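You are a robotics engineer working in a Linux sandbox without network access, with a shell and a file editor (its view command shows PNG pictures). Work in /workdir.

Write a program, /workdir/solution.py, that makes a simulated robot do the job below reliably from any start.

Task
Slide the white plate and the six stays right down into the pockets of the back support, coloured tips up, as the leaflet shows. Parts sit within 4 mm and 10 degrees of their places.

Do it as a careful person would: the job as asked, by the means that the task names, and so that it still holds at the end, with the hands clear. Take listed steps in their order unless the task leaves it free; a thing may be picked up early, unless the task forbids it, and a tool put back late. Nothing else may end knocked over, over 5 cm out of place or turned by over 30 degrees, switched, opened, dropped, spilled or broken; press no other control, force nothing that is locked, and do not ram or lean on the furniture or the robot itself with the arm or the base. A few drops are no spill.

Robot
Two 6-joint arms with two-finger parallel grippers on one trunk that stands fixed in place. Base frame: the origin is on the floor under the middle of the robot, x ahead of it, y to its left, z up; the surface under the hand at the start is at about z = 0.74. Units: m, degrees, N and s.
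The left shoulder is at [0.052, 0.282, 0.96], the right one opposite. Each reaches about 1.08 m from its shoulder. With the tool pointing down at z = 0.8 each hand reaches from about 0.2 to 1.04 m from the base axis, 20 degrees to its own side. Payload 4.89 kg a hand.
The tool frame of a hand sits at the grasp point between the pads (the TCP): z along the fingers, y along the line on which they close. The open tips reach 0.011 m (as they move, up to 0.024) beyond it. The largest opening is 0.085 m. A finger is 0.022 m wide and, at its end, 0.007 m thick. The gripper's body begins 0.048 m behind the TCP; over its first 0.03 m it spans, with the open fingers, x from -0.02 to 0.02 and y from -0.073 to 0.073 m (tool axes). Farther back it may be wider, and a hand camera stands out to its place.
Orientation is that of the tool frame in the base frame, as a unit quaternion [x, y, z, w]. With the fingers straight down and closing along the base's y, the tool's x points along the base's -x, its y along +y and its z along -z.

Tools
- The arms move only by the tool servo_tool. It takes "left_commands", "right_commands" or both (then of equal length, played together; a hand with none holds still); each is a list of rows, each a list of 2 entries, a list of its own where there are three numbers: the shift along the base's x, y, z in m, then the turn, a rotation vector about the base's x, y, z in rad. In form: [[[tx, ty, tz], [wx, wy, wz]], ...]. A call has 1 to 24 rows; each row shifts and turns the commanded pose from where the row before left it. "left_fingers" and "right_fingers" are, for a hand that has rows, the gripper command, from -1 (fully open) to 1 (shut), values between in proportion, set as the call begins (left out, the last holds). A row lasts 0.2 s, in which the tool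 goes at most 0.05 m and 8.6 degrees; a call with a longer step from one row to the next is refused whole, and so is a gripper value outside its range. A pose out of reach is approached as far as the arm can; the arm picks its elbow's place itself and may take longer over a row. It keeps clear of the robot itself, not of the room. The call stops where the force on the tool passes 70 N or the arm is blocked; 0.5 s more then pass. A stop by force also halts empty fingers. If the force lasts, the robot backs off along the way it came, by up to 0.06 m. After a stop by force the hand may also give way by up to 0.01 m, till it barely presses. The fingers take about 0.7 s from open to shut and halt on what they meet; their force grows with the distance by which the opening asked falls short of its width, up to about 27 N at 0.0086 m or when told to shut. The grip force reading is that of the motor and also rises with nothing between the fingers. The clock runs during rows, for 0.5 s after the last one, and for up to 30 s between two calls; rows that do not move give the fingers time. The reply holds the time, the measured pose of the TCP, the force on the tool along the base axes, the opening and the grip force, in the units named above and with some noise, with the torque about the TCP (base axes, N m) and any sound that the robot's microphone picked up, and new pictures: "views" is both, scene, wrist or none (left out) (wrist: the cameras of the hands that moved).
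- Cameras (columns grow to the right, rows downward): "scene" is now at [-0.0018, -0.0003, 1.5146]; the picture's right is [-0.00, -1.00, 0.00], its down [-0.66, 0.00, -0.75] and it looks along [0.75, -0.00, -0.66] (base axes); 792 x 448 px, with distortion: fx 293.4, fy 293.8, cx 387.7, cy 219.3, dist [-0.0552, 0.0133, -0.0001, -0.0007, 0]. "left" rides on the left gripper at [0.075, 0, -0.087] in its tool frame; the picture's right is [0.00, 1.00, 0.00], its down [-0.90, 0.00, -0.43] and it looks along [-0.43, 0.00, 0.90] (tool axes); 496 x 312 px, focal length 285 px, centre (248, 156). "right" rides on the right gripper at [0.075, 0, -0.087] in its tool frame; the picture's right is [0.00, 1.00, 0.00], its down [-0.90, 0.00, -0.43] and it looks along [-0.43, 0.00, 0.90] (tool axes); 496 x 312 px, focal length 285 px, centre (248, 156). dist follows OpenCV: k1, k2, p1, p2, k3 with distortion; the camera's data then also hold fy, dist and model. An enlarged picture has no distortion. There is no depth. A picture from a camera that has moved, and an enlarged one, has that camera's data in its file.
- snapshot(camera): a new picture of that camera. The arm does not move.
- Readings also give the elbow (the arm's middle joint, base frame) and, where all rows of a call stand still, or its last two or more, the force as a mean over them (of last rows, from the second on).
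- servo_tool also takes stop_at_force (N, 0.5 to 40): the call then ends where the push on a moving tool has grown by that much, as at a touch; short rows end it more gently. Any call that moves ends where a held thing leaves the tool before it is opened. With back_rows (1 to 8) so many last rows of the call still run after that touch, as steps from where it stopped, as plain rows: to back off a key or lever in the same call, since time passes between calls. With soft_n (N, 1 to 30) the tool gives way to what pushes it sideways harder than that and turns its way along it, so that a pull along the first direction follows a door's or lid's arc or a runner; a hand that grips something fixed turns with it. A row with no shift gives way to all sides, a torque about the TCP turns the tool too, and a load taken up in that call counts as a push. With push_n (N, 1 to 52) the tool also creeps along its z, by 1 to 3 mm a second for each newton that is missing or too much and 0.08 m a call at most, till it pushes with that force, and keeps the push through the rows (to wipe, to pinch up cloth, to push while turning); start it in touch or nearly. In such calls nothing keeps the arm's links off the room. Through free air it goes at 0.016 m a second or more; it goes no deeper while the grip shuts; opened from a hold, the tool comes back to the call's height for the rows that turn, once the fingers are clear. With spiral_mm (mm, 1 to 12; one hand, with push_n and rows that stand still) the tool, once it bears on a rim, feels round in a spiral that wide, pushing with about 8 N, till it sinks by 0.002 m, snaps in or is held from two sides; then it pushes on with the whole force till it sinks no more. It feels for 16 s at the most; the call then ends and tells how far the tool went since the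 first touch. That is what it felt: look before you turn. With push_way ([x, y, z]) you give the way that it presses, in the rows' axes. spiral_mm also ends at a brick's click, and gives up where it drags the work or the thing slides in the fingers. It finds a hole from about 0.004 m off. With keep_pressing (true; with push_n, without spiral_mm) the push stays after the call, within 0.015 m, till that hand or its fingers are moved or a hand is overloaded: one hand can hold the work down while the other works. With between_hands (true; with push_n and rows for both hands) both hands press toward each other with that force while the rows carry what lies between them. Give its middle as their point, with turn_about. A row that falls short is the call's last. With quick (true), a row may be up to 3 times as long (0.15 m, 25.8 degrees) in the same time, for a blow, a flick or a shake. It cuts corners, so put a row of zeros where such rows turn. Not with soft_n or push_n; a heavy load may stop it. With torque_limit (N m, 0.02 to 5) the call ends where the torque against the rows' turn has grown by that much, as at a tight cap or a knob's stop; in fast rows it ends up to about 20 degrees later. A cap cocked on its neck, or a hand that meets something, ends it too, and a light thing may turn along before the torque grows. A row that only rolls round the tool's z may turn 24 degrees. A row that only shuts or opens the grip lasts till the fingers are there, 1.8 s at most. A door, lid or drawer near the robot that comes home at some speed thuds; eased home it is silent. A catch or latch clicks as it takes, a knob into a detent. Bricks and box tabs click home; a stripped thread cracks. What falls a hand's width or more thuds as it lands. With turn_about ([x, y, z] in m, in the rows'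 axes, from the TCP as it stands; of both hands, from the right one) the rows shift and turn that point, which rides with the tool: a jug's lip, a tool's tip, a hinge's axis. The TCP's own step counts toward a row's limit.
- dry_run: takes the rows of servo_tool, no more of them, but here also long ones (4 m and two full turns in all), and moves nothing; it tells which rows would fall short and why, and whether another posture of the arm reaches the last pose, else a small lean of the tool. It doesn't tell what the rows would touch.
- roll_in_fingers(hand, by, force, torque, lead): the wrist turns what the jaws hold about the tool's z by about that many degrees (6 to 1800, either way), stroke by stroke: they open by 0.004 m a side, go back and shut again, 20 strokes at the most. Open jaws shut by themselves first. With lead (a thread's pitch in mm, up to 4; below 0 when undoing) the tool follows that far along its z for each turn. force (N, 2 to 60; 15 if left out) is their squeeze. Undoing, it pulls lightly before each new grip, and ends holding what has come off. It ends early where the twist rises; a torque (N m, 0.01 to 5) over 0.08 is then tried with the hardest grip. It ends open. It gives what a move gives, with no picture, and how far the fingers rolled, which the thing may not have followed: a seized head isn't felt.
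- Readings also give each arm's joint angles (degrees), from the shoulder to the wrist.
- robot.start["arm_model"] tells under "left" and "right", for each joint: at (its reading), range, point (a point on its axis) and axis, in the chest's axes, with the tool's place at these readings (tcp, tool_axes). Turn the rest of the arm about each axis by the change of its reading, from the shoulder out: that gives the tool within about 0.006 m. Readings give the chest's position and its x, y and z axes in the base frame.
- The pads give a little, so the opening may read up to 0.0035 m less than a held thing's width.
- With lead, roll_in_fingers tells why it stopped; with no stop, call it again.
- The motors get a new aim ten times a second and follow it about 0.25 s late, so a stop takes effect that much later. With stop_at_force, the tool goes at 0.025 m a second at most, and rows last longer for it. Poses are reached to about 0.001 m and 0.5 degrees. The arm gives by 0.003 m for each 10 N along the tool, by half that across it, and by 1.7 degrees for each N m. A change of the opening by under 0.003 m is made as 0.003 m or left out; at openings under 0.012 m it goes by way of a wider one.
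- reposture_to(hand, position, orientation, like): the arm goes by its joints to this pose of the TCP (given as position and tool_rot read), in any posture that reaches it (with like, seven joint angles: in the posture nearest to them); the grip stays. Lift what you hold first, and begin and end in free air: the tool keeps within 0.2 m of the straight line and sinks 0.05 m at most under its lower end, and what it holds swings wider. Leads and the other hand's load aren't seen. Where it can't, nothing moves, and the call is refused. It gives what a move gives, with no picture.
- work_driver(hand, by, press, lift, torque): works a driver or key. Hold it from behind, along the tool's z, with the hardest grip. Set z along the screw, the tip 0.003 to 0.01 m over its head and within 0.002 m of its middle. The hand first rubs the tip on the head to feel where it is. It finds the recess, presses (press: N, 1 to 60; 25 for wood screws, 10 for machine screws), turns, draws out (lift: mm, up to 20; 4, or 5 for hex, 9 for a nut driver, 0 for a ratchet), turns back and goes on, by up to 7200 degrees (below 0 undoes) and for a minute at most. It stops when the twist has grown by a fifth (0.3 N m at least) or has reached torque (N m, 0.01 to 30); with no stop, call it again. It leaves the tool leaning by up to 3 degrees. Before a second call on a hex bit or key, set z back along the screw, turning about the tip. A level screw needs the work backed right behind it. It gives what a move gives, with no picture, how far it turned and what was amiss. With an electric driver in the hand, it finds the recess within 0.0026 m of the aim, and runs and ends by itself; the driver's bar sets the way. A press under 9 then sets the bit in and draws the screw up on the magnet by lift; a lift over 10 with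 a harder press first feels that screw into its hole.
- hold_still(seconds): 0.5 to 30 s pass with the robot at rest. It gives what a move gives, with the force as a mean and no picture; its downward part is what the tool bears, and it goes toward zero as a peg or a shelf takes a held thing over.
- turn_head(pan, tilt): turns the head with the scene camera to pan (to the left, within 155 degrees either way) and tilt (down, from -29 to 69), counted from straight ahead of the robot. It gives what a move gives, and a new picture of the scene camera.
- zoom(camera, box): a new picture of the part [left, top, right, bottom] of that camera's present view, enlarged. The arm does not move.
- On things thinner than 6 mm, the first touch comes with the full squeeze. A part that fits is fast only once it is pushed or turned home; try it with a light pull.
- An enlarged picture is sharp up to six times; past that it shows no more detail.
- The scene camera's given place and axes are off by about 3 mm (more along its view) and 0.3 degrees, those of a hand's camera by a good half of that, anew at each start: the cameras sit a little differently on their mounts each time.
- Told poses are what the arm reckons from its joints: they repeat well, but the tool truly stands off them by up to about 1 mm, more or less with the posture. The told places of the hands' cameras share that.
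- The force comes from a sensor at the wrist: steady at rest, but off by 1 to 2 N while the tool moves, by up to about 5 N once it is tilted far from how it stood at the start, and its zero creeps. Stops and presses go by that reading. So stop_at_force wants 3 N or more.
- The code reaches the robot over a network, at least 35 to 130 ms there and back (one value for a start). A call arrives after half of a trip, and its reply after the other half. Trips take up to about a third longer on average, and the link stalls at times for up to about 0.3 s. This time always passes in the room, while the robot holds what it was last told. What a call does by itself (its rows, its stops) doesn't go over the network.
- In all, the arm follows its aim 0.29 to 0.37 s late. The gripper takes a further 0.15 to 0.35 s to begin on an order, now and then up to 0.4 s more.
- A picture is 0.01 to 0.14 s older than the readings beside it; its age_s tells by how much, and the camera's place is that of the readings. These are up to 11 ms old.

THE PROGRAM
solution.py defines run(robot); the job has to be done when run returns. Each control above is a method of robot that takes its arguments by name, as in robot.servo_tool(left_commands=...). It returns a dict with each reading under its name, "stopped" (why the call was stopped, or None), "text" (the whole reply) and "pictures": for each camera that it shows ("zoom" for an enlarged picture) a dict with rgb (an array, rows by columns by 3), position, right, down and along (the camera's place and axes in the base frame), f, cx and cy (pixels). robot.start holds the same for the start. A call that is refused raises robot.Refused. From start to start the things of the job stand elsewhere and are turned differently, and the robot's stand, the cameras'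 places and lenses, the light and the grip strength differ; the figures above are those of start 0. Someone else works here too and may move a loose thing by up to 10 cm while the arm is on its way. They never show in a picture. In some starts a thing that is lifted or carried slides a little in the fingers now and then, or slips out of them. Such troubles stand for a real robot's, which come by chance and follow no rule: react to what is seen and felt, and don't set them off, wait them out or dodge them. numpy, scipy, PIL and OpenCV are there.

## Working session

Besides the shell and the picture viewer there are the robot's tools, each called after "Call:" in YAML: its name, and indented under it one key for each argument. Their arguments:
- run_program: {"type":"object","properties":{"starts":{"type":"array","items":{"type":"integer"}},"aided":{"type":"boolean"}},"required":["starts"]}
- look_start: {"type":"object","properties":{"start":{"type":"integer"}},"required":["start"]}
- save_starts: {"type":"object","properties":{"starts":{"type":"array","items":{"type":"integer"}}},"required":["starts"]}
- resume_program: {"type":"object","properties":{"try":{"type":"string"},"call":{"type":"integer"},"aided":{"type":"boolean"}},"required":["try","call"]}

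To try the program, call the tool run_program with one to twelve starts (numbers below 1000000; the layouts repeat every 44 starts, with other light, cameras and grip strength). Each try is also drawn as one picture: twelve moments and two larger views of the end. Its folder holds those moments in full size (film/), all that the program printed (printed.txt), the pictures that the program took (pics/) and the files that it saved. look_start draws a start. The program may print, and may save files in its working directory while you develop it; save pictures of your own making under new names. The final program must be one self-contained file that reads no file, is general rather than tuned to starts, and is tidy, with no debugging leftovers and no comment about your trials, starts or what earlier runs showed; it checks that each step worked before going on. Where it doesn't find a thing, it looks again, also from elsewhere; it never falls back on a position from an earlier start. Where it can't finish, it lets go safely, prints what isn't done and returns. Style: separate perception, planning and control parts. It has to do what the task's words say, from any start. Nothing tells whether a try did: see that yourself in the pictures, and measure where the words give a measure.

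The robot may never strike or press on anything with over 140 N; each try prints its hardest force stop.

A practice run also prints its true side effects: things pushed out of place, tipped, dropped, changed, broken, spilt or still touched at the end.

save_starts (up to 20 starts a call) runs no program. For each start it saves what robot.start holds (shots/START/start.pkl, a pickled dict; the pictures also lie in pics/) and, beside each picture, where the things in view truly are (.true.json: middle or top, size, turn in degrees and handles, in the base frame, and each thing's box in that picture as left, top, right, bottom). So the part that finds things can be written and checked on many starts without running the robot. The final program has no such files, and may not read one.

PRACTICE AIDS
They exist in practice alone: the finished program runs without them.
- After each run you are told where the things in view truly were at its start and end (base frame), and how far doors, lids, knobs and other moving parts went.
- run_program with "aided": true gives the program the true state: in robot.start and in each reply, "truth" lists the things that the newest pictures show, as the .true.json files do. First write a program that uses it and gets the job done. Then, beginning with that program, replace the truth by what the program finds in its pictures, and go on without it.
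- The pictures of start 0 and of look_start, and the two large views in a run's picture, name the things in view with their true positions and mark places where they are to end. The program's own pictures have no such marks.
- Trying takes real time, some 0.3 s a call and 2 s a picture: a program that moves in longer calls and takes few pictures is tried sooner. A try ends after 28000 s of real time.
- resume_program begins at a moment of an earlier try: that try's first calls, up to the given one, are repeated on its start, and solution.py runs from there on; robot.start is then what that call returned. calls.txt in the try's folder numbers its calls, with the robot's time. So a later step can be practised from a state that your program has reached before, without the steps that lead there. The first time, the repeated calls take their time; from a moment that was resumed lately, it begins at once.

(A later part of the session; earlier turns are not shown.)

View /workdir/v/a.png

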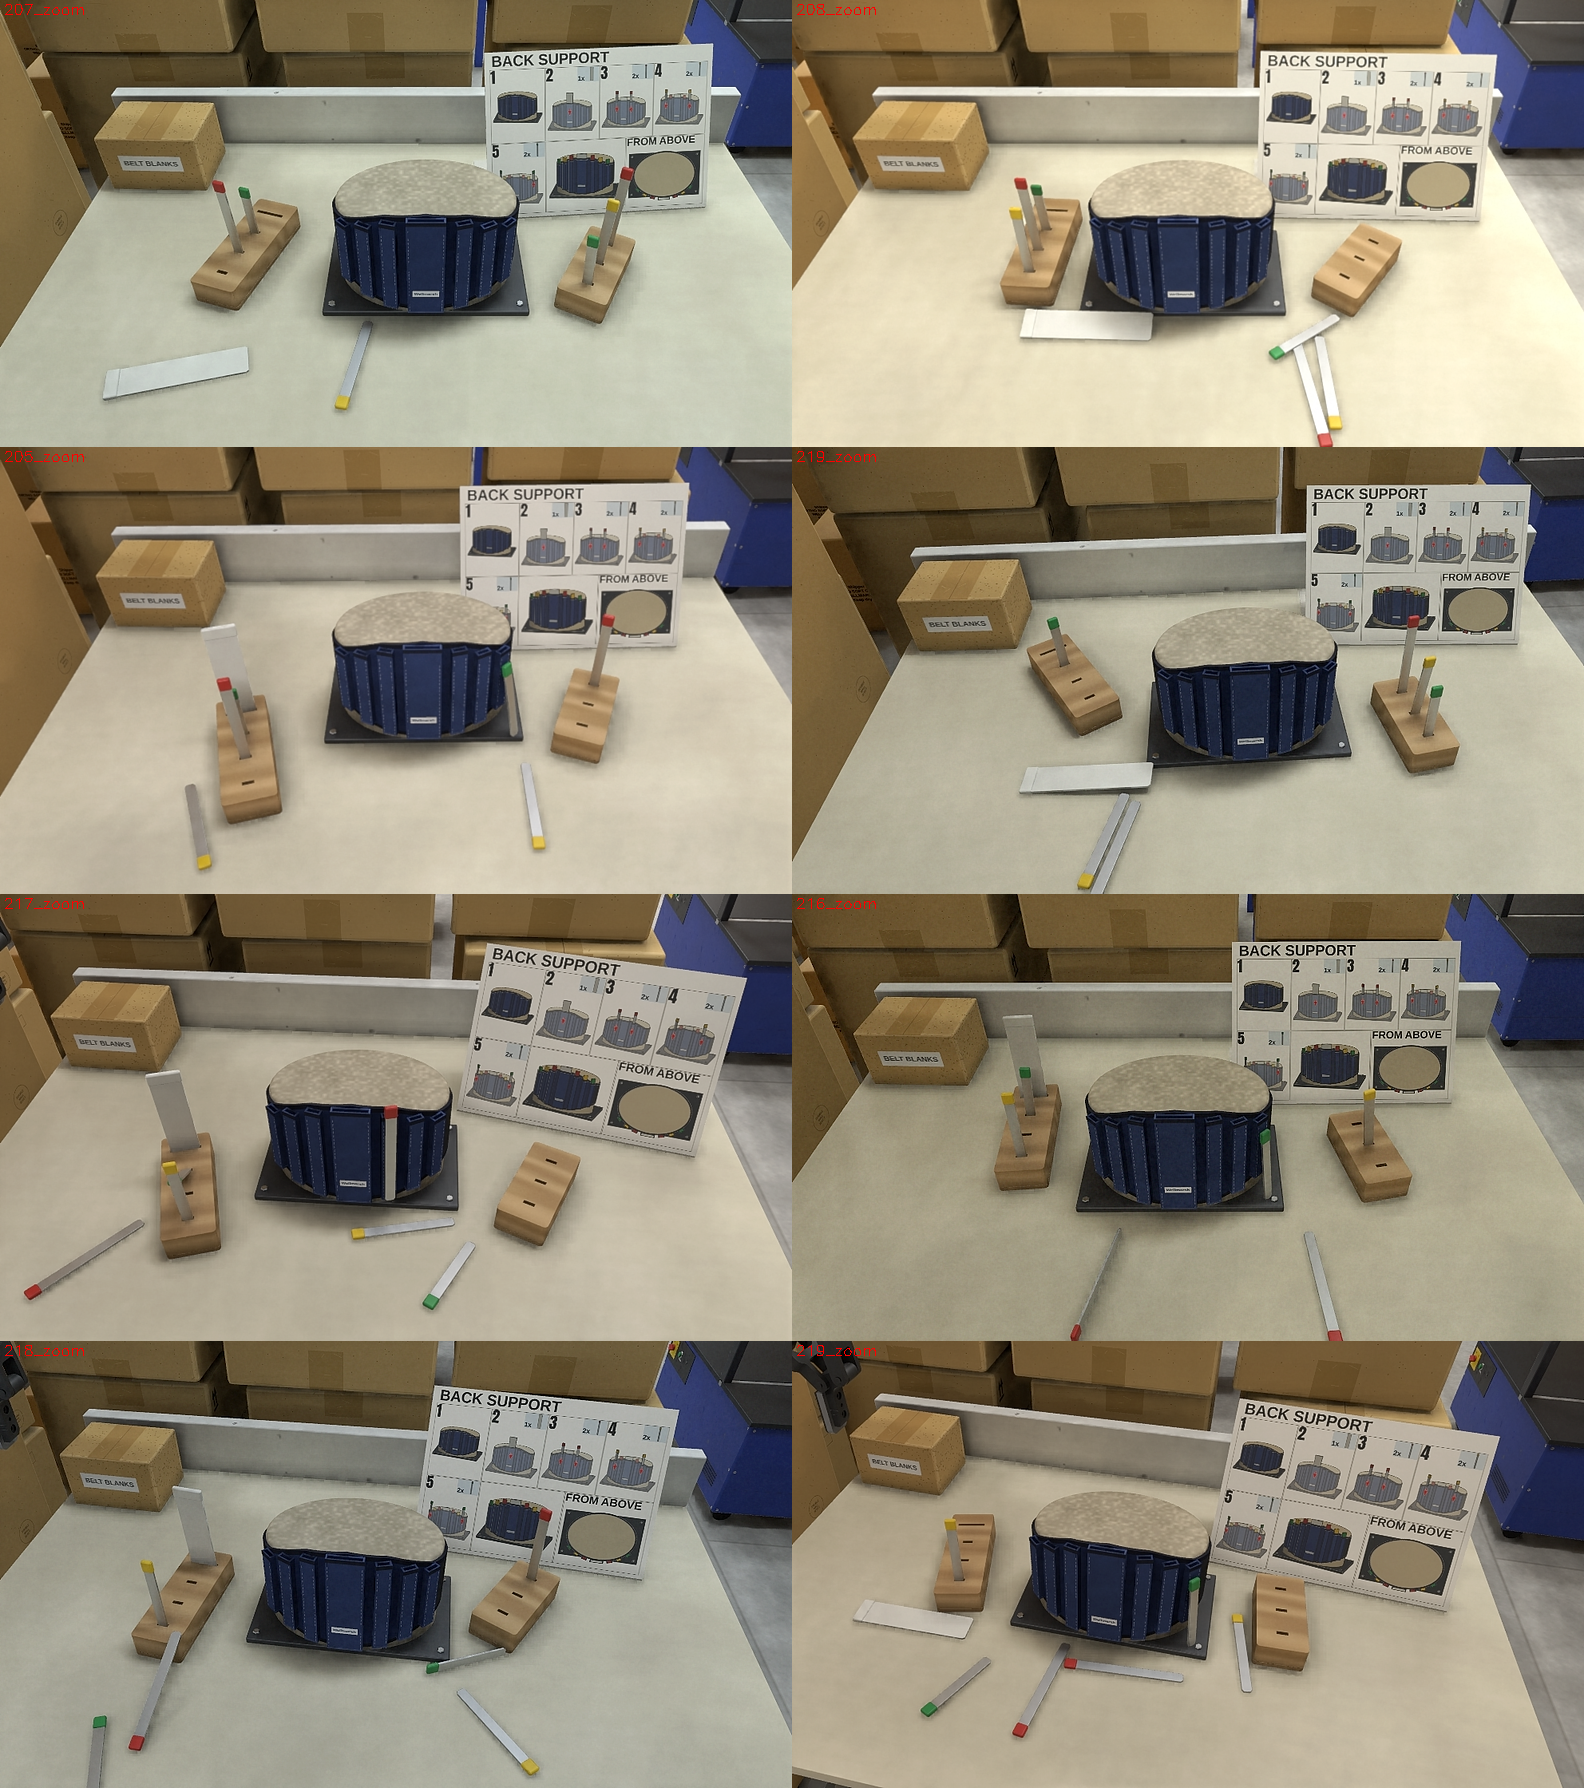

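```bash
cd /workdir && cat build.sh && ls && wc -l src/* && cat src/p0_head.py src/dbg.py src/p0b_model.py src/p1_core.py
```

```text
#!/bin/sh
cd /workdir
cat src/p0_head.py src/dbg.py src/p0b_model.py src/p1_core.py src/p2_*.py src/p3_plan.py src/p4_control.py src/p5_job.py > solution.py
cp solution.py core.py
python -c "import core"
build.sh
core.py
cstats.py
dev_drop.py
devlib.py
geomfit.py
good_v1.py
kin_dev.py
models_dev.py
mont.py
motion_dev.py
partfit.py
pics
replay.py
runs
shots
solution.py
src
start0
summ.py
t_find.py
t_foc.py
t_held.py
t_sup.py
t_up.py
tile.py
v
   28 src/dbg.py
   58 src/p0_head.py
   72 src/p0b_model.py
  168 src/p1_core.py
  250 src/p2_find.py
  117 src/p3_plan.py
   97 src/p4_control.py
  181 src/p5_job.py
  971 total
"""Slides the plate and the six stays into the pockets of the back support."""
from dataclasses import dataclass
from itertools import product
from typing import NamedTuple

import cv2
import numpy as np
from scipy.ndimage import gaussian_filter1d
from scipy.spatial.transform import Rotation

MM = 0.001
DEG = np.pi / 180
X, Y, UP = np.eye(3)


def unit(vectors):
    return vectors / np.maximum(np.linalg.norm(vectors, axis=-1, keepdims=True), 1e-12)


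def turn(vector):
    return Rotation.from_rotvec(vector).as_matrix()


class Pose(NamedTuple):
    """A frame: its origin, and its axes as the columns of a matrix."""
    at: np.ndarray
    axes: np.ndarray

    @staticmethod
    def level(at, yaw=0.0):
        return Pose(np.array(at, float), turn(yaw * UP))

    @property
    def yaw(self):
        return np.arctan2(-self.axes[0, 1], self.axes[1, 1])

    def apply(self, points):
        return np.asarray(points) @ self.axes.T + self.at

    def __matmul__(self, other):
        return Pose(self.apply(other.at), self.axes @ other.axes)

    def inverse(self):
        return Pose(-self.at @ self.axes, self.axes.T)

    def shifted(self, shift):
        return Pose(self.at + shift, self.axes)

    def nudged(self, changes):
        """Shifted along and turned about its own axes."""
        return self @ Pose(np.array(changes[:3], float), turn(changes[3:6]))


def turn_between(first, last):
    """The rotation vector, in the base frame, from one pose to another."""
    return Rotation.from_matrix(last.axes @ first.axes.T).as_rotvec()


np.set_printoptions(precision=3, suppress=True, linewidth=200)
CALLS = [0]


def log(*words):
    with open("log.txt", "a") as f:
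        print(CALLS[0], *[round(float(w), 4) if isinstance(w, (float, np.floating)) else np.round(w, 2) if isinstance(w, np.ndarray) and np.abs(w).max() > 1.5 else w for w in words], file=f)


class Counted:
    def __init__(self, robot):
        self._robot = robot

    def __getattr__(self, name):
        value = getattr(self._robot, name)
        if name in ("start", "Refused"):
            return value

        def call(**kw):
            CALLS[0] += 1
            reply = value(**kw)
            for line in reply.get("text", "").splitlines():
                if any(w in line.lower() for w in ("sound", "heard", "thud", "short", "slid", "slip")):
                    log("TEXT", line[:200])
            return reply
        return call


# ======================================================================================
# The things of the job
#
# A part's frame sits on the top of its cap, a pocket's in the middle of its mouth, the
# support's in its middle pocket. In each, z runs up the length and y across the width.
# ======================================================================================

TABLE_Z = 0.74
MOUTH_Z = TABLE_Z + 0.211       # the middle pocket's mouth
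RACK_Z = TABLE_Z + 0.045
FOOT_Z = TABLE_Z + 0.008        # the lower end of a part that stands in its rack
RACK_HALF_WIDTH = 0.04
SLOT_LEAN = 2 * DEG             # a part rests against one side of its slot
CAP_HEIGHT = 0.02
CAP_HALF_THICKNESS = 0.004
BLADE_HALF_THICKNESS = 0.002
SEATED_HEIGHT = 0.021           # from the mouth to the top of a part that is right down


@dataclass(frozen=True)
class Kind:
    name: str
    colour: str
    length: float
    half_width: float           # of the cap; the blade is a millimetre less
    mouth: tuple                # x, y, z (mm) and yaw (degrees) of its left pocket on the support

    @property
    def tip(self):
        return -self.length * UP

    @property
    def cap(self):
        return -CAP_HEIGHT / 2 * UP


PLATE = Kind("white plate", "white", 0.202, 0.025, (0, 0, 0, 0))
RED = Kind("red stay", "red", 0.188, 0.009, (7.06, 53.12, -9.9, -15.3))
YELLOW = Kind("yellow stay", "yellow", 0.162, 0.009, (21.58, 89.42, -25.8, -28.4))
GREEN = Kind("green stay", "green", 0.135, 0.009, (45.83, 121.97, -41.6, -45.65))

SIGN = {"left": 1, "right": -1}
RACK_HALF_LENGTH = {"left": 0.112, "right": 0.086}
SLOTS = {"left": {YELLOW: -0.078, RED: -0.026, GREEN: 0.026, PLATE: 0.078},
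         "right": {GREEN: -0.052, YELLOW: 0.0, RED: 0.052}}


class Step(NamedTuple):
    """One part: it comes from this side's rack and goes into this side's pocket."""
    kind: Kind
    side: str

    def __str__(self):
        return self.kind.name if self.kind is PLATE else f"{self.side} {self.kind.name}"

    def mouth(self, support):
        x, y, z, yaw = self.kind.mouth
        sign = SIGN[self.side]
        return support @ Pose.level(np.array([x, sign * y, z]) * MM, sign * yaw * DEG)

    def seated(self, support):
        return self.mouth(support).shifted(SEATED_HEIGHT * UP)

    def in_rack(self, rack):
        foot = Pose(np.array([SLOTS[self.side][self.kind], 0, FOOT_Z - RACK_Z]), turn(-SLOT_LEAN * Y))
        return rack @ foot @ Pose.level(-self.kind.tip)


# The leaflet's order: the plate, then the pairs of stays from the middle outward.
STEPS = [Step(PLATE, "left")] + [Step(kind, side) for kind in (RED, YELLOW, GREEN) for side in SIGN]


# ======================================================================================
# Perception: cameras and edge fitting
# ======================================================================================

class View:
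    """A picture together with the camera that took it, which sits `offset` ahead of its told place."""

    def __init__(self, picture, offset=0.0):
        self.rgb = np.asarray(picture["rgb"], np.float32)
        self.height, self.width = self.rgb.shape[:2]
        axes = np.array([picture["right"], picture["down"], picture["along"]], float)
        self.axes = Rotation.from_matrix(axes).as_matrix()
        self.told = Pose(np.array(picture["position"], float), self.axes.T)
        self.origin = self.told.at + offset * self.axes[2]
        self.focal = np.array([picture["f"], picture.get("fy", picture["f"])], float)
        self.centre = np.array([picture["cx"], picture["cy"]], float)
        self.radial = np.array(picture.get("dist", [0, 0]), float)[:2]

    def depth(self, points):
        return (points - self.origin) @ self.axes[2]

    def project(self, points):
        local = (np.asarray(points) - self.origin) @ self.axes.T
        flat = local[..., :2] / np.maximum(local[..., 2:], 1e-3)
        return flat * self._stretch(flat) * self.focal + self.centre

    def ray(self, pixels):
        seen = (np.asarray(pixels, float) - self.centre) / self.focal
        flat = seen
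        for _ in range(5):
            flat = seen / self._stretch(flat)
        return unit(np.concatenate([flat, np.ones_like(flat[..., :1])], -1) @ self.axes)

    def on_level(self, pixels, z):
        """Where the rays through the pixels meet the level plane at height z."""
        rays = self.ray(pixels)
        return self.origin + rays * (z - self.origin[2]) / np.minimum(rays[..., 2:], -1e-3)

    def holds(self, pixels, margin=1.0):
        return np.all((pixels > margin) & (pixels < [self.width - margin, self.height - margin]), -1)

    def sample(self, pixels, image=None):
        """Values of the picture (or of an image of its size) at an array of pixel places."""
        image = self.rgb if image is None else image
        flat = np.asarray(pixels, np.float32).reshape(-1, 2) - 0.5
        grid = np.resize(flat, (len(flat) // 1024 + 1, 1024, 2))
        values = cv2.remap(image, grid, None, cv2.INTER_LINEAR, borderMode=cv2.BORDER_REPLICATE)
        return values.reshape((-1,) + image.shape[2:])[:len(flat)].reshape(pixels.shape[:-1] + image.shape[2:])

    def _stretch(self, flat):
        r2 = np.minimum((flat ** 2).sum(-1, keepdims=True), 4.0)
        return 1 + self.radial[0] * r2 + self.radial[1] * r2 ** 2


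class Edges(NamedTuple):
    """Short straight pieces of a model's edges."""
    middle: np.ndarray
    half: np.ndarray      # from the middle to one end
    toward: np.ndarray    # across the edge, to the side where `mix` grows
    mix: np.ndarray       # weights of red, green and blue; zeros: any change of colour

    def placed(self, pose):
        return Edges(pose.apply(self.middle), self.half @ pose.axes.T, self.toward @ pose.axes.T, self.mix)

    def widened(self, margin):
        return self._replace(middle=self.middle - margin * self.toward)

    def only(self, keep):
        return Edges(*(field[keep] for field in self))

    @staticmethod
    def of(rows):
        return Edges(*(np.array(column, float) for column in zip(*rows)))

    @staticmethod
    def join(groups):
        return Edges(*(np.concatenate(fields) for fields in zip(*groups)))


def edge_frames(view, edges):
    """Middles, half lengths and unit normals of the edges in the picture."""
    middle = view.project(edges.middle)
    half = (view.project(edges.middle + edges.half) - view.project(edges.middle - edges.half)) / 2
    normal = unit(half[:, ::-1] * [-1, 1])
    side = ((view.project(edges.middle + MM * edges.toward) - middle) * normal).sum(1)
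    return middle, half, normal * np.where(side < 0, -1, 1)[:, None]


def edge_response(view, edges, offsets):
    """How sharply the colour changes at the given pixel offsets across each edge."""
    middle, half, normal = edge_frames(view, edges)
    along = np.linspace(-1, 1, 11)
    pixels = (middle[:, None, None] + offsets[None, :, None, None] * normal[:, None, None]
              + along[None, None, :, None] * half[:, None, None])
    step = offsets[1] - offsets[0]
    slope = gaussian_filter1d(view.sample(pixels).mean(2), 1 / step, axis=1, order=1, mode="nearest") / step
    signed = np.einsum("nsc,nc->ns", slope, edges.mix)
    response = np.where(edges.mix.any(1)[:, None], signed, np.linalg.norm(slope, axis=2) / np.sqrt(3))
    return response * view.holds(pixels).all(2), middle, normal


def find_edges(view, edges, reach):
    """Looks across each edge, `reach` metres either way; gives its pixel, normal and a found flag."""
    reach_px = np.maximum(reach * view.focal[0] / view.depth(edges.middle), 1.5)
    count = int(2 * (reach_px.max() + 4))
    offsets = np.arange(-count, count + 1) / 2
    response, middle, normal = edge_response(view, edges, offsets)
    before, here, after = response[:, :-2], response[:, 1:-1], response[:, 2:]
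    distance = np.abs(offsets[1:-1]) / reach_px[:, None]
    peaks = (here > before) & (here >= after) & (here > 1.0) & (distance < 1) & (before != 0) & (after != 0)
    merit = np.where(peaks, np.sqrt(np.abs(here)) * np.exp(-distance ** 2), 0)
    best = np.arange(len(merit)), merit.argmax(1)
    bend = np.minimum(before[best] - 2 * here[best] + after[best], -1e-6)
    offset = offsets[1:-1][best[1]] + 0.25 * np.clip((before[best] - after[best]) / bend, -1, 1)
    return middle + offset[:, None] * normal, normal, peaks.any(1)


def fit_edges(views, model, spread, reaches):
    """Fits model(changes, view) -> Edges to the views, with `spread` as each change's prior.

    Gives the changes and, for each view, which edges lie on an edge of the picture."""
    spread = np.asarray(spread, float)
    changes = np.zeros(len(spread))
    for reach in reaches:
        seen = [find_edges(view, model(changes, view), reach) for view in views]
        found = np.concatenate([flags for _, _, flags in seen])
        size = np.concatenate([view.depth(model(changes, view).middle) / view.focal[0] for view in views])
        noise = np.hypot(0.3 * size, 0.06 * MM)

        def misfit(trial):
            return size * np.concatenate([((view.project(model(trial, view).middle) - pixel) * normal).sum(1)
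                                          for view, (pixel, normal, _) in zip(views, seen)])

        base = misfit(changes)
        slopes = np.array([misfit(changes + 0.01 * step) - base for step in np.diag(spread)]).T / 0.01
        move = np.zeros(len(spread))
        for scale in np.geomspace(reach / 2, reach / 8, 6):
            weight = found / noise ** 2 / (1 + ((base + slopes @ move) / np.maximum(scale, 2 * noise)) ** 2) ** 2
            normal_matrix = slopes.T @ (slopes * weight[:, None]) + np.eye(len(spread))
            move = np.linalg.solve(normal_matrix, -slopes.T @ (weight * base) - changes / spread)
        changes = changes + move * spread
    agree = found & (np.abs(misfit(changes)) < np.maximum(4 * noise, 0.5 * MM))
    return changes, np.split(agree, np.cumsum([len(flags) for _, _, flags in seen])[:-1])


def best_placement(view, edges, pose, grid, blur):
    """Of the pose nudged by each row of the grid, the one whose edges show best in the picture."""
    grid = np.asarray(grid, float)
    shown = edges.placed(pose)
    blur_px = max(0.7, blur * view.focal[0] / np.median(view.depth(shown.middle)))
    image = cv2.GaussianBlur(view.rgb, (0, 0), blur_px)
    across = 1.3 * blur_px * edge_frames(view, shown)[2]
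    scores = []
    for rows in np.array_split(grid, len(grid) // 4000 + 1):
        turns = Rotation.from_rotvec(rows[:, 3:]).as_matrix()
        pixels = view.project(pose.apply(edges.middle @ turns.transpose(0, 2, 1) + rows[:, None, :3]))
        change = view.sample(pixels + across, image) - view.sample(pixels - across, image)
        response = np.where(edges.mix.any(1), (change * edges.mix).sum(2), np.linalg.norm(change, axis=2) / np.sqrt(3))
        scores.append((response / (np.abs(response) + 15) * view.holds(pixels)).mean(1))
    return pose.nudged(grid[np.concatenate(scores).argmax()])


def pose_grid(x=(0, 1), y=(0, 1), z=(0, 1), roll=(0, 1), pitch=(0, 1), yaw=(0, 1)):
    """All combinations of nudges; each is given as (range either way, step)."""
    axes = [np.linspace(-span, span, 2 * round(span / step) + 1) for span, step in (x, y, z, roll, pitch, yaw)]
    return np.stack(np.meshgrid(*axes), -1).reshape(-1, 6)
```

```bash
cd /workdir && cat src/p3_plan.py src/p4_control.py src/p5_job.py
```

```text
# ======================================================================================
# Planning: tool poses, and whether an arm reaches them
#
# A part is held by the two edges of its cap with the tool leaning forward, so that the
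# hand's camera sees the whole blade and the pocket under its tip.
# ======================================================================================

TOOL_DOWN = np.diag([-1.0, 1.0, -1.0])
FINGER_REACH = 0.024            # from the TCP to the tips of nearly shut fingers
GRIP_DEPTH = 0.010              # from the TCP to the middle of a held cap
STAND_OFF = 0.075               # from where a part is looked at before it is taken
CARRY_Z = MOUTH_Z + 0.04        # a carried tip clears everything at this height
RELEASE_HEIGHT = 0.016          # above its seat, a part's cap is as low as the fingers can follow
LEANS = np.array([16, 19, 22]) * DEG


class Kinematics:
    """One arm's joints, for telling which poses it reaches without stretching out."""
    JOINTS = [0, 1, 3, 4, 5, 6]

    def __init__(self, start, side):
        model = start["arm_model"][side]
        chest = Pose(np.array(start["chest position"]), np.array(start["chest axes"]).T)
        self.home = np.radians(model["at"])[self.JOINTS]
        self.limits = np.radians(model["range"])[self.JOINTS] + np.array([10, -10]) * DEG
        self.points = chest.apply(model["point"])[self.JOINTS]
        self.axes = unit(np.array(model["axis"])[self.JOINTS] @ chest.axes.T)
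        self.tool = chest @ Pose(np.array(model["tcp"]), np.array(model["tool_axes"]).T)

    def forward(self, angles):
        """The tool's pose, and each joint's point and axis."""
        link, points, axes = Pose.level([0, 0, 0]), [], []
        for point, axis, matrix in zip(self.points, self.axes, turn(self.axes * (angles - self.home)[:, None])):
            points.append(link.apply(point))
            axes.append(link.axes @ axis)
            link = link @ Pose(point - matrix @ point, matrix)
        return link @ self.tool, np.array(points), np.array(axes)

    def solve(self, goal, angles):
        """Joint angles near the given ones that put the tool at the goal, or None."""
        for _ in range(60):
            tool, points, axes = self.forward(angles)
            miss = np.r_[goal.at - tool.at, 0.3 * turn_between(tool, goal)]
            if np.linalg.norm(miss) < 0.5 * MM:
                return angles
            slopes = np.vstack([np.cross(axes, tool.at - points).T, 0.3 * axes.T])
            change = slopes.T @ np.linalg.solve(slopes @ slopes.T + 1e-4 * np.eye(6), miss)
            angles = np.clip(angles + change * min(1, 0.4 / np.abs(change).max()), *self.limits.T)
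        return None

    def reaches(self, *poses):
        """Whether the arm can go through these poses, one after the other."""
        angles = self.home
        for pose in poses:
            angles = self.solve(pose, angles)
            if angles is None:
                return False
        return True


def tool_pose(at, yaw=0.0, lean=0.0):
    return Pose(np.array(at, float), turn(yaw * UP) @ turn(-lean * Y) @ TOOL_DOWN)


def parked(side):
    """Where a hand waits, clear of the work and of the head's view."""
    return tool_pose([0.40, SIGN[side] * 0.38, 1.27])


def backed_off(tool, distance):
    return tool.shifted(-distance * tool.axes[:, 2])


def grip_pose(kind, part, lean):
    """The tool on the part's cap."""
    return part @ backed_off(tool_pose(kind.cap, lean=lean), GRIP_DEPTH)


def with_tip_at(kind, tip, yaw, tilt=0.0):
    """The pose of a part by its lower end; `tilt` brings its cap toward the robot."""
    return Pose(np.array(tip, float), turn(yaw * UP) @ turn(-tilt * Y)) @ Pose.level(-kind.tip)


def over_mouth(kind, mouth, height, before=0.0):
    """The pose of an upright part with its tip over a pocket's mouth, or a little before it."""
    return with_tip_at(kind, mouth.apply([-before, 0, height]), mouth.yaw)


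def plan_lift(kinematics, kind, part, lean):
    """Tool poses that draw a part out of its slot and up to carrying height, or None."""
    grip, tip = grip_pose(kind, part, lean), part.apply(kind.tip)
    free = grip.shifted((RACK_Z - FOOT_Z + 0.012) * unit(UP + part.axes[:, 2]))
    for tilt in np.array([2, 12, 22, 32]) * DEG:
        high = grip_pose(kind, with_tip_at(kind, [*tip[:2], CARRY_Z], part.yaw, tilt), lean)
        if kinematics.reaches(backed_off(grip, STAND_OFF), grip, free, *between(free, high, 3)):
            return free, high
    return None


def choose_lean(kinematics, kind, part):
    """The least lean of the tool at which the arm can take this part out of its rack, or None."""
    return next((lean for lean in LEANS if plan_lift(kinematics, kind, part, lean)), None)


def carry_route(step, support):
    """Poses of a part on its way round the front of the support to just before its pocket."""
    mouth = step.mouth(support)
    corner = support.apply([-0.03, SIGN[step.side] * 0.19, CARRY_Z - MOUTH_Z])
    return [with_tip_at(step.kind, corner, mouth.yaw), over_mouth(step.kind, mouth, 0.035, before=0.03)]


def between(first, last, count):
    """Evenly spaced poses from after the first up to the last."""
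    shift, spin = last.at - first.at, turn_between(first, last)
    return [Pose(first.at + share * shift, turn(share * spin) @ first.axes) for share in np.arange(1, count + 1) / count]


# ======================================================================================
# Control: cameras and hands
# ======================================================================================

FULL_GAP = 0.085
STILL = [[0.0, 0.0, 0.0], [0.0, 0.0, 0.0]]


class Setback(Exception):
    """A step did not go as it should."""


class Camera:
    def __init__(self, robot, name):
        self.robot, self.name = robot, name
        self.offset = 0.0       # how far it sits ahead of its told place, along its view

    def snapshot(self):
        return View(self.robot.snapshot(camera=self.name)["pictures"][self.name], self.offset)

    def zoom(self, whole, point, width):
        """An enlarged picture, `width` metres wide around a point of the camera's whole view."""
        size = np.array([whole.width, whole.height])
        half = size / 2 * np.clip(width * whole.focal[0] / whole.depth(point) / whole.width, 1 / 6, 1)
        middle = np.clip(whole.project(point), half, size - half)
        box = [int(value) for value in np.r_[middle - half, middle + half]]
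        return View(self.robot.zoom(camera=self.name, box=box)["pictures"]["zoom"], self.offset)


class Hand:
    """One arm with its gripper and camera."""

    def __init__(self, robot, side):
        self.robot, self.side = robot, side
        self.camera = Camera(robot, side)
        self.kinematics = Kinematics(robot.start, side)
        self.support = None     # the support's pose as this hand's camera sees it
        self.load = None        # the held part's pose in the tool frame
        self._read(robot.start)
        self.mount = View(robot.start["pictures"][side]).told.inverse() @ self.pose

    def _read(self, reply):
        self.pose = Pose(np.array(reply[f"{self.side}_position"], float),
                         Rotation.from_quat(reply[f"{self.side}_tool_rot"]).as_matrix())
        self.gap = reply[f"{self.side}_finger_gap"]
        self.force = np.array(reply[f"{self.side}_force"], float)

    def _servo(self, rows, **options):
        """Plays the rows; gives the reason if they were cut short."""
        for first in range(0, len(rows), 24):
            reply = self.robot.servo_tool(**{f"{self.side}_commands": rows[first:first + 24]}, **options)
            self._read(reply)
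            if reply["stopped"]:
                log("stopped", reply["stopped"], self.pose.at, self.force, self.gap)
                return reply["stopped"]
        return None

    def look(self):
        """The camera's whole view; it also tells the tool's pose more finely than the readings."""
        view = self.camera.snapshot()
        self.pose = view.told @ self.mount
        return view

    def move(self, *goals, pace=0.04):
        """Goes through the poses in straight lines, `pace` metres a row."""
        rows, here = [], self.pose
        for goal in goals:
            shift, spin = goal.at - here.at, turn_between(here, goal)
            count = int(max(np.linalg.norm(shift) / pace, np.linalg.norm(spin) / (7 * DEG))) + 1
            rows += [[(shift / count).tolist(), (spin / count).tolist()]] * count
            here = goal
        stopped = self._servo(rows + [STILL])
        if stopped:
            raise Setback(f"the {self.side} arm stopped: {stopped}")

    def feel(self, *shifts, force, pace=0.005):
        """Makes the shifts slowly, without turning; tells whether a touch ended them."""
        rows = []
        for shift in shifts:
            count = int(np.linalg.norm(shift) / pace) + 1
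            rows += [[(shift / count).tolist(), STILL[1]]] * count
        return bool(self._servo(rows, stop_at_force=force))

    def shift(self, shift, pace=0.02):
        """A straight move that leaves the tool's orientation exactly as it is."""
        self.move(self.pose.shifted(shift), pace=pace)

    def open_to(self, gap):
        self._servo([STILL] * 5, **{f"{self.side}_fingers": float(np.clip(1 - 2 * gap / FULL_GAP, -1, 1))})

    def holds(self, kind):
        return abs(self.gap - (2 * kind.half_width - MM)) < 3 * MM

    def park(self):
        self.move(parked(self.side))


# ======================================================================================
# The job
# ======================================================================================

class Job:
    def __init__(self, robot):
        self.robot = robot
        self.hands = {side: Hand(robot, side) for side in SIGN}
        self.head = Camera(robot, "scene")
        self.support = None
        self.done = []

    def overview(self):
        whole = self.head.snapshot()
        return self.head.zoom(whole, np.array([0.78, 0.04, 0.84]), 1.25)

    def find_support(self):
        rough = spot_support(self.overview())
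        close = self.head.zoom(self.head.snapshot(), rough.apply([0.04, 0, -0.1]), 0.5)
        found = measure_support(close, rough, self.done, 0.01)
        self.support = at_height(close, found, MOUTH_Z)

    def calibrate(self, hand):
        """Measures the support with the hand's camera, and the camera's offset by the support's known height."""
        for before in (0.0, 0.03, -0.02):
            hand.move(self.support @ tool_pose([-before, 0, 0.21], lean=LEANS[0]))
            view = hand.camera.zoom(hand.look(), self.support.apply([0.015, 0, 0]), 0.29)
            support = measure_support(view, self.support, self.done, 0.018)
            if support is not None:
                hand.camera.offset += (MOUTH_Z - support.at[2]) / view.axes[2, 2]
                hand.support = support.shifted(hand.camera.offset * view.axes[2])
                log("calibrated", hand.side, hand.camera.offset / MM, hand.support.at, hand.support.yaw / DEG, self.support.at)
                return
        raise Setback("support not seen")

    def sight_in_rack(self, hand, kind, guess, search):
        view = hand.camera.zoom(hand.look(), guess.apply([0, 0, -0.02]), 0.14)
        part = measure_upright(view, kind, guess, search)
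        if part is None:
            raise Setback(f"the {kind.name} is not where it was")
        return at_height(view, part, guess.at[2])

    def fetch(self, step, hand):
        kind = step.kind
        standing = [other for other in STEPS if other.side == step.side and other not in self.done]
        rack = find_rack(self.overview(), step.side, standing, self.support)
        if rack is None:
            raise Setback("no rack")
        part = step.in_rack(rack)
        lean = choose_lean(hand.kinematics, kind, part)
        hand.open_to(2 * kind.half_width + 0.026)
        ready = backed_off(grip_pose(kind, part, lean), STAND_OFF)
        hand.move(ready.shifted(max(0.02, 1.07 - ready.at[2]) * UP), ready)
        part = self.sight_in_rack(hand, kind, part, 0.018)
        hand.move(backed_off(grip_pose(kind, part, lean), 0.04))
        part = self.sight_in_rack(hand, kind, part, 0.005)
        if hand.feel(grip_pose(kind, part, lean).at - hand.pose.at, force=4):
            raise Setback("touched")
        part = self.sight_in_rack(hand, kind, part, 0.005)
        log("grip error", grip_pose(kind, part, lean).inverse().apply(hand.pose.at) / MM)
        hand.load = hand.pose.inverse() @ part
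        hand.open_to(0)
        if not hand.holds(kind):
            raise Setback("missed")
        free, high = plan_lift(hand.kinematics, kind, part, lean)
        hand.shift(free.at - grip_pose(kind, part, lean).at, pace=0.01)
        hand.move(high, pace=0.03)

    def sight_load(self, hand, kind, swing):
        """Measures the held part anew; gives the close view of its tip."""
        for search in (swing, 12 * DEG):
            whole = hand.look()
            if not hand.holds(kind):
                raise Setback(f"the {kind.name} slipped out")
            guess = hand.pose @ hand.load
            tip_view = hand.camera.zoom(whole, guess.apply(kind.tip), 0.085 if search < 5 * DEG else 0.15)
            cap_view = hand.camera.zoom(whole, guess.apply([0, 0, -0.025]), 0.09)
            part = measure_held([tip_view, cap_view, whole], kind, guess, search)
            if part is not None:
                slide = (guess.inverse() @ part).apply(kind.cap) - kind.cap
                if abs(slide[2]) > 1.2 * MM: log("SLID", slide / MM, turn_between(guess, part) / DEG)
                hand.load = hand.pose.inverse() @ part
                return tip_view
        raise Setback(f"the {kind.name} is not seen in the fingers")

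    def sight_tip(self, step, hand):
        """Measures the held part and its pocket in one picture; gives their poses and that picture."""
        view = self.sight_load(hand, step.kind, 1 * DEG)
        part = hand.pose @ hand.load
        support = measure_mouth(view, hand.support, self.done, (step.kind, part), 5 * MM)
        if support is None:
            raise Setback("the pocket is not seen")
        hand.support = support
        rel = step.mouth(support).inverse() @ part
        log("tip", rel.apply(step.kind.tip) / MM, Rotation.from_matrix(rel.axes).as_rotvec() / DEG)
        return part, step.mouth(support), view

    def enter(self, step, hand):
        """Brings the tip into the mouth of its pocket, correcting by sight at each stop."""
        kind, aim = step.kind, np.zeros(3)
        hand.move(over_mouth(kind, step.mouth(hand.support), 0.015) @ hand.load.inverse(), pace=0.01)
        for _ in range(14):
            part, mouth, _ = self.sight_tip(step, hand)
            way = mouth.apply(aim) - part.apply(kind.tip)
            if np.linalg.norm(turn_between(part, mouth)[:2]) > 0.8 * DEG or abs(turn_between(part, mouth)[2]) > 1.2 * DEG:
                hand.move(over_mouth(kind, mouth, 0.012) @ hand.load.inverse(), pace=0.005)
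            elif way[2] < -0.007:
                hand.shift(way + 0.0045 * UP, pace=0.005)
            elif way[2] > -0.003:
                hand.shift(way + 0.006 * UP, pace=0.005)
            elif not hand.feel(way + 0.002 * UP, np.zeros(3), -0.014 * UP, force=4, pace=0.002):
                return
            else:
                part, mouth, view = self.sight_tip(step, hand)
                touch = mouth.inverse().apply(view.on_level(view.project(part.apply(kind.tip)), mouth.at[2]))
                log("RIM", touch / MM)
                aim[0] -= 0.5 * MM * np.sign(touch[0])
                hand.shift(0.009 * UP, pace=0.005)
        raise Setback(f"the {kind.name} does not find its pocket")

    def slide_down(self, step, hand):
        """Follows the part down its pocket, giving way where it binds, and lets go."""
        give = np.zeros(3)
        for force in (6, 8, 10, 12):
            part = hand.pose @ hand.load
            depth = part.at[2] - step.seated(hand.support).at[2] - RELEASE_HEIGHT
            if depth < 0.002 or not hand.feel(give, -depth * part.axes[:, 2], force=force):
                break
            give = 0.2 * MM * hand.force * [1, 1, 0]
        else:
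            raise Setback(f"the {step.kind.name} jams in its pocket")
        log("down", hand.force)
        hand.open_to(2 * step.kind.half_width + 0.008)
        hand.load = None
        hand.shift(0.05 * UP)

    def press_home(self, step, hand):
        """Presses on the cap with shut fingers; the height of the touch tells that the part is right down."""
        touching = step.seated(hand.support) @ tool_pose(FINGER_REACH * UP)
        hand.open_to(0)
        hand.move(touching.shifted((RELEASE_HEIGHT + 0.008) * UP))
        for force in (5, 12, 20):
            touched = hand.feel((touching.at[2] - 0.005 - hand.pose.at[2]) * UP, force=force, pace=0.003)
            height = hand.pose.at[2] - touching.at[2]
            log("press", touched, height / MM, hand.force)
            if height < 1.5 * MM:
                break
        hand.shift(0.07 * UP)
        if not touched or abs(height) > 2 * MM:
            raise Setback(f"the {step} is not felt at its seat")

    def place(self, step):
        hand = self.hands[step.side]
        self.fetch(step, hand)
        hand.move(*[part @ hand.load.inverse() for part in carry_route(step, hand.support)], pace=0.03)
        self.sight_load(hand, step.kind, 3 * DEG)
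        self.enter(step, hand)
        self.slide_down(step, hand)
        self.press_home(step, hand)
        hand.park()
        self.done.append(step)


def run(robot):
    robot = Counted(robot)
    job = Job(robot)
    for hand in job.hands.values():
        hand.park()
    job.find_support()
    for hand in job.hands.values():
        job.calibrate(hand)
        hand.park()
    try:
        for step in STEPS:
            log("=====", str(step))
            job.place(step)
    except Setback as setback:
        print(step, setback)
        log("FAILED", setback)
        job.hands[step.side].look()
    job.overview()
```

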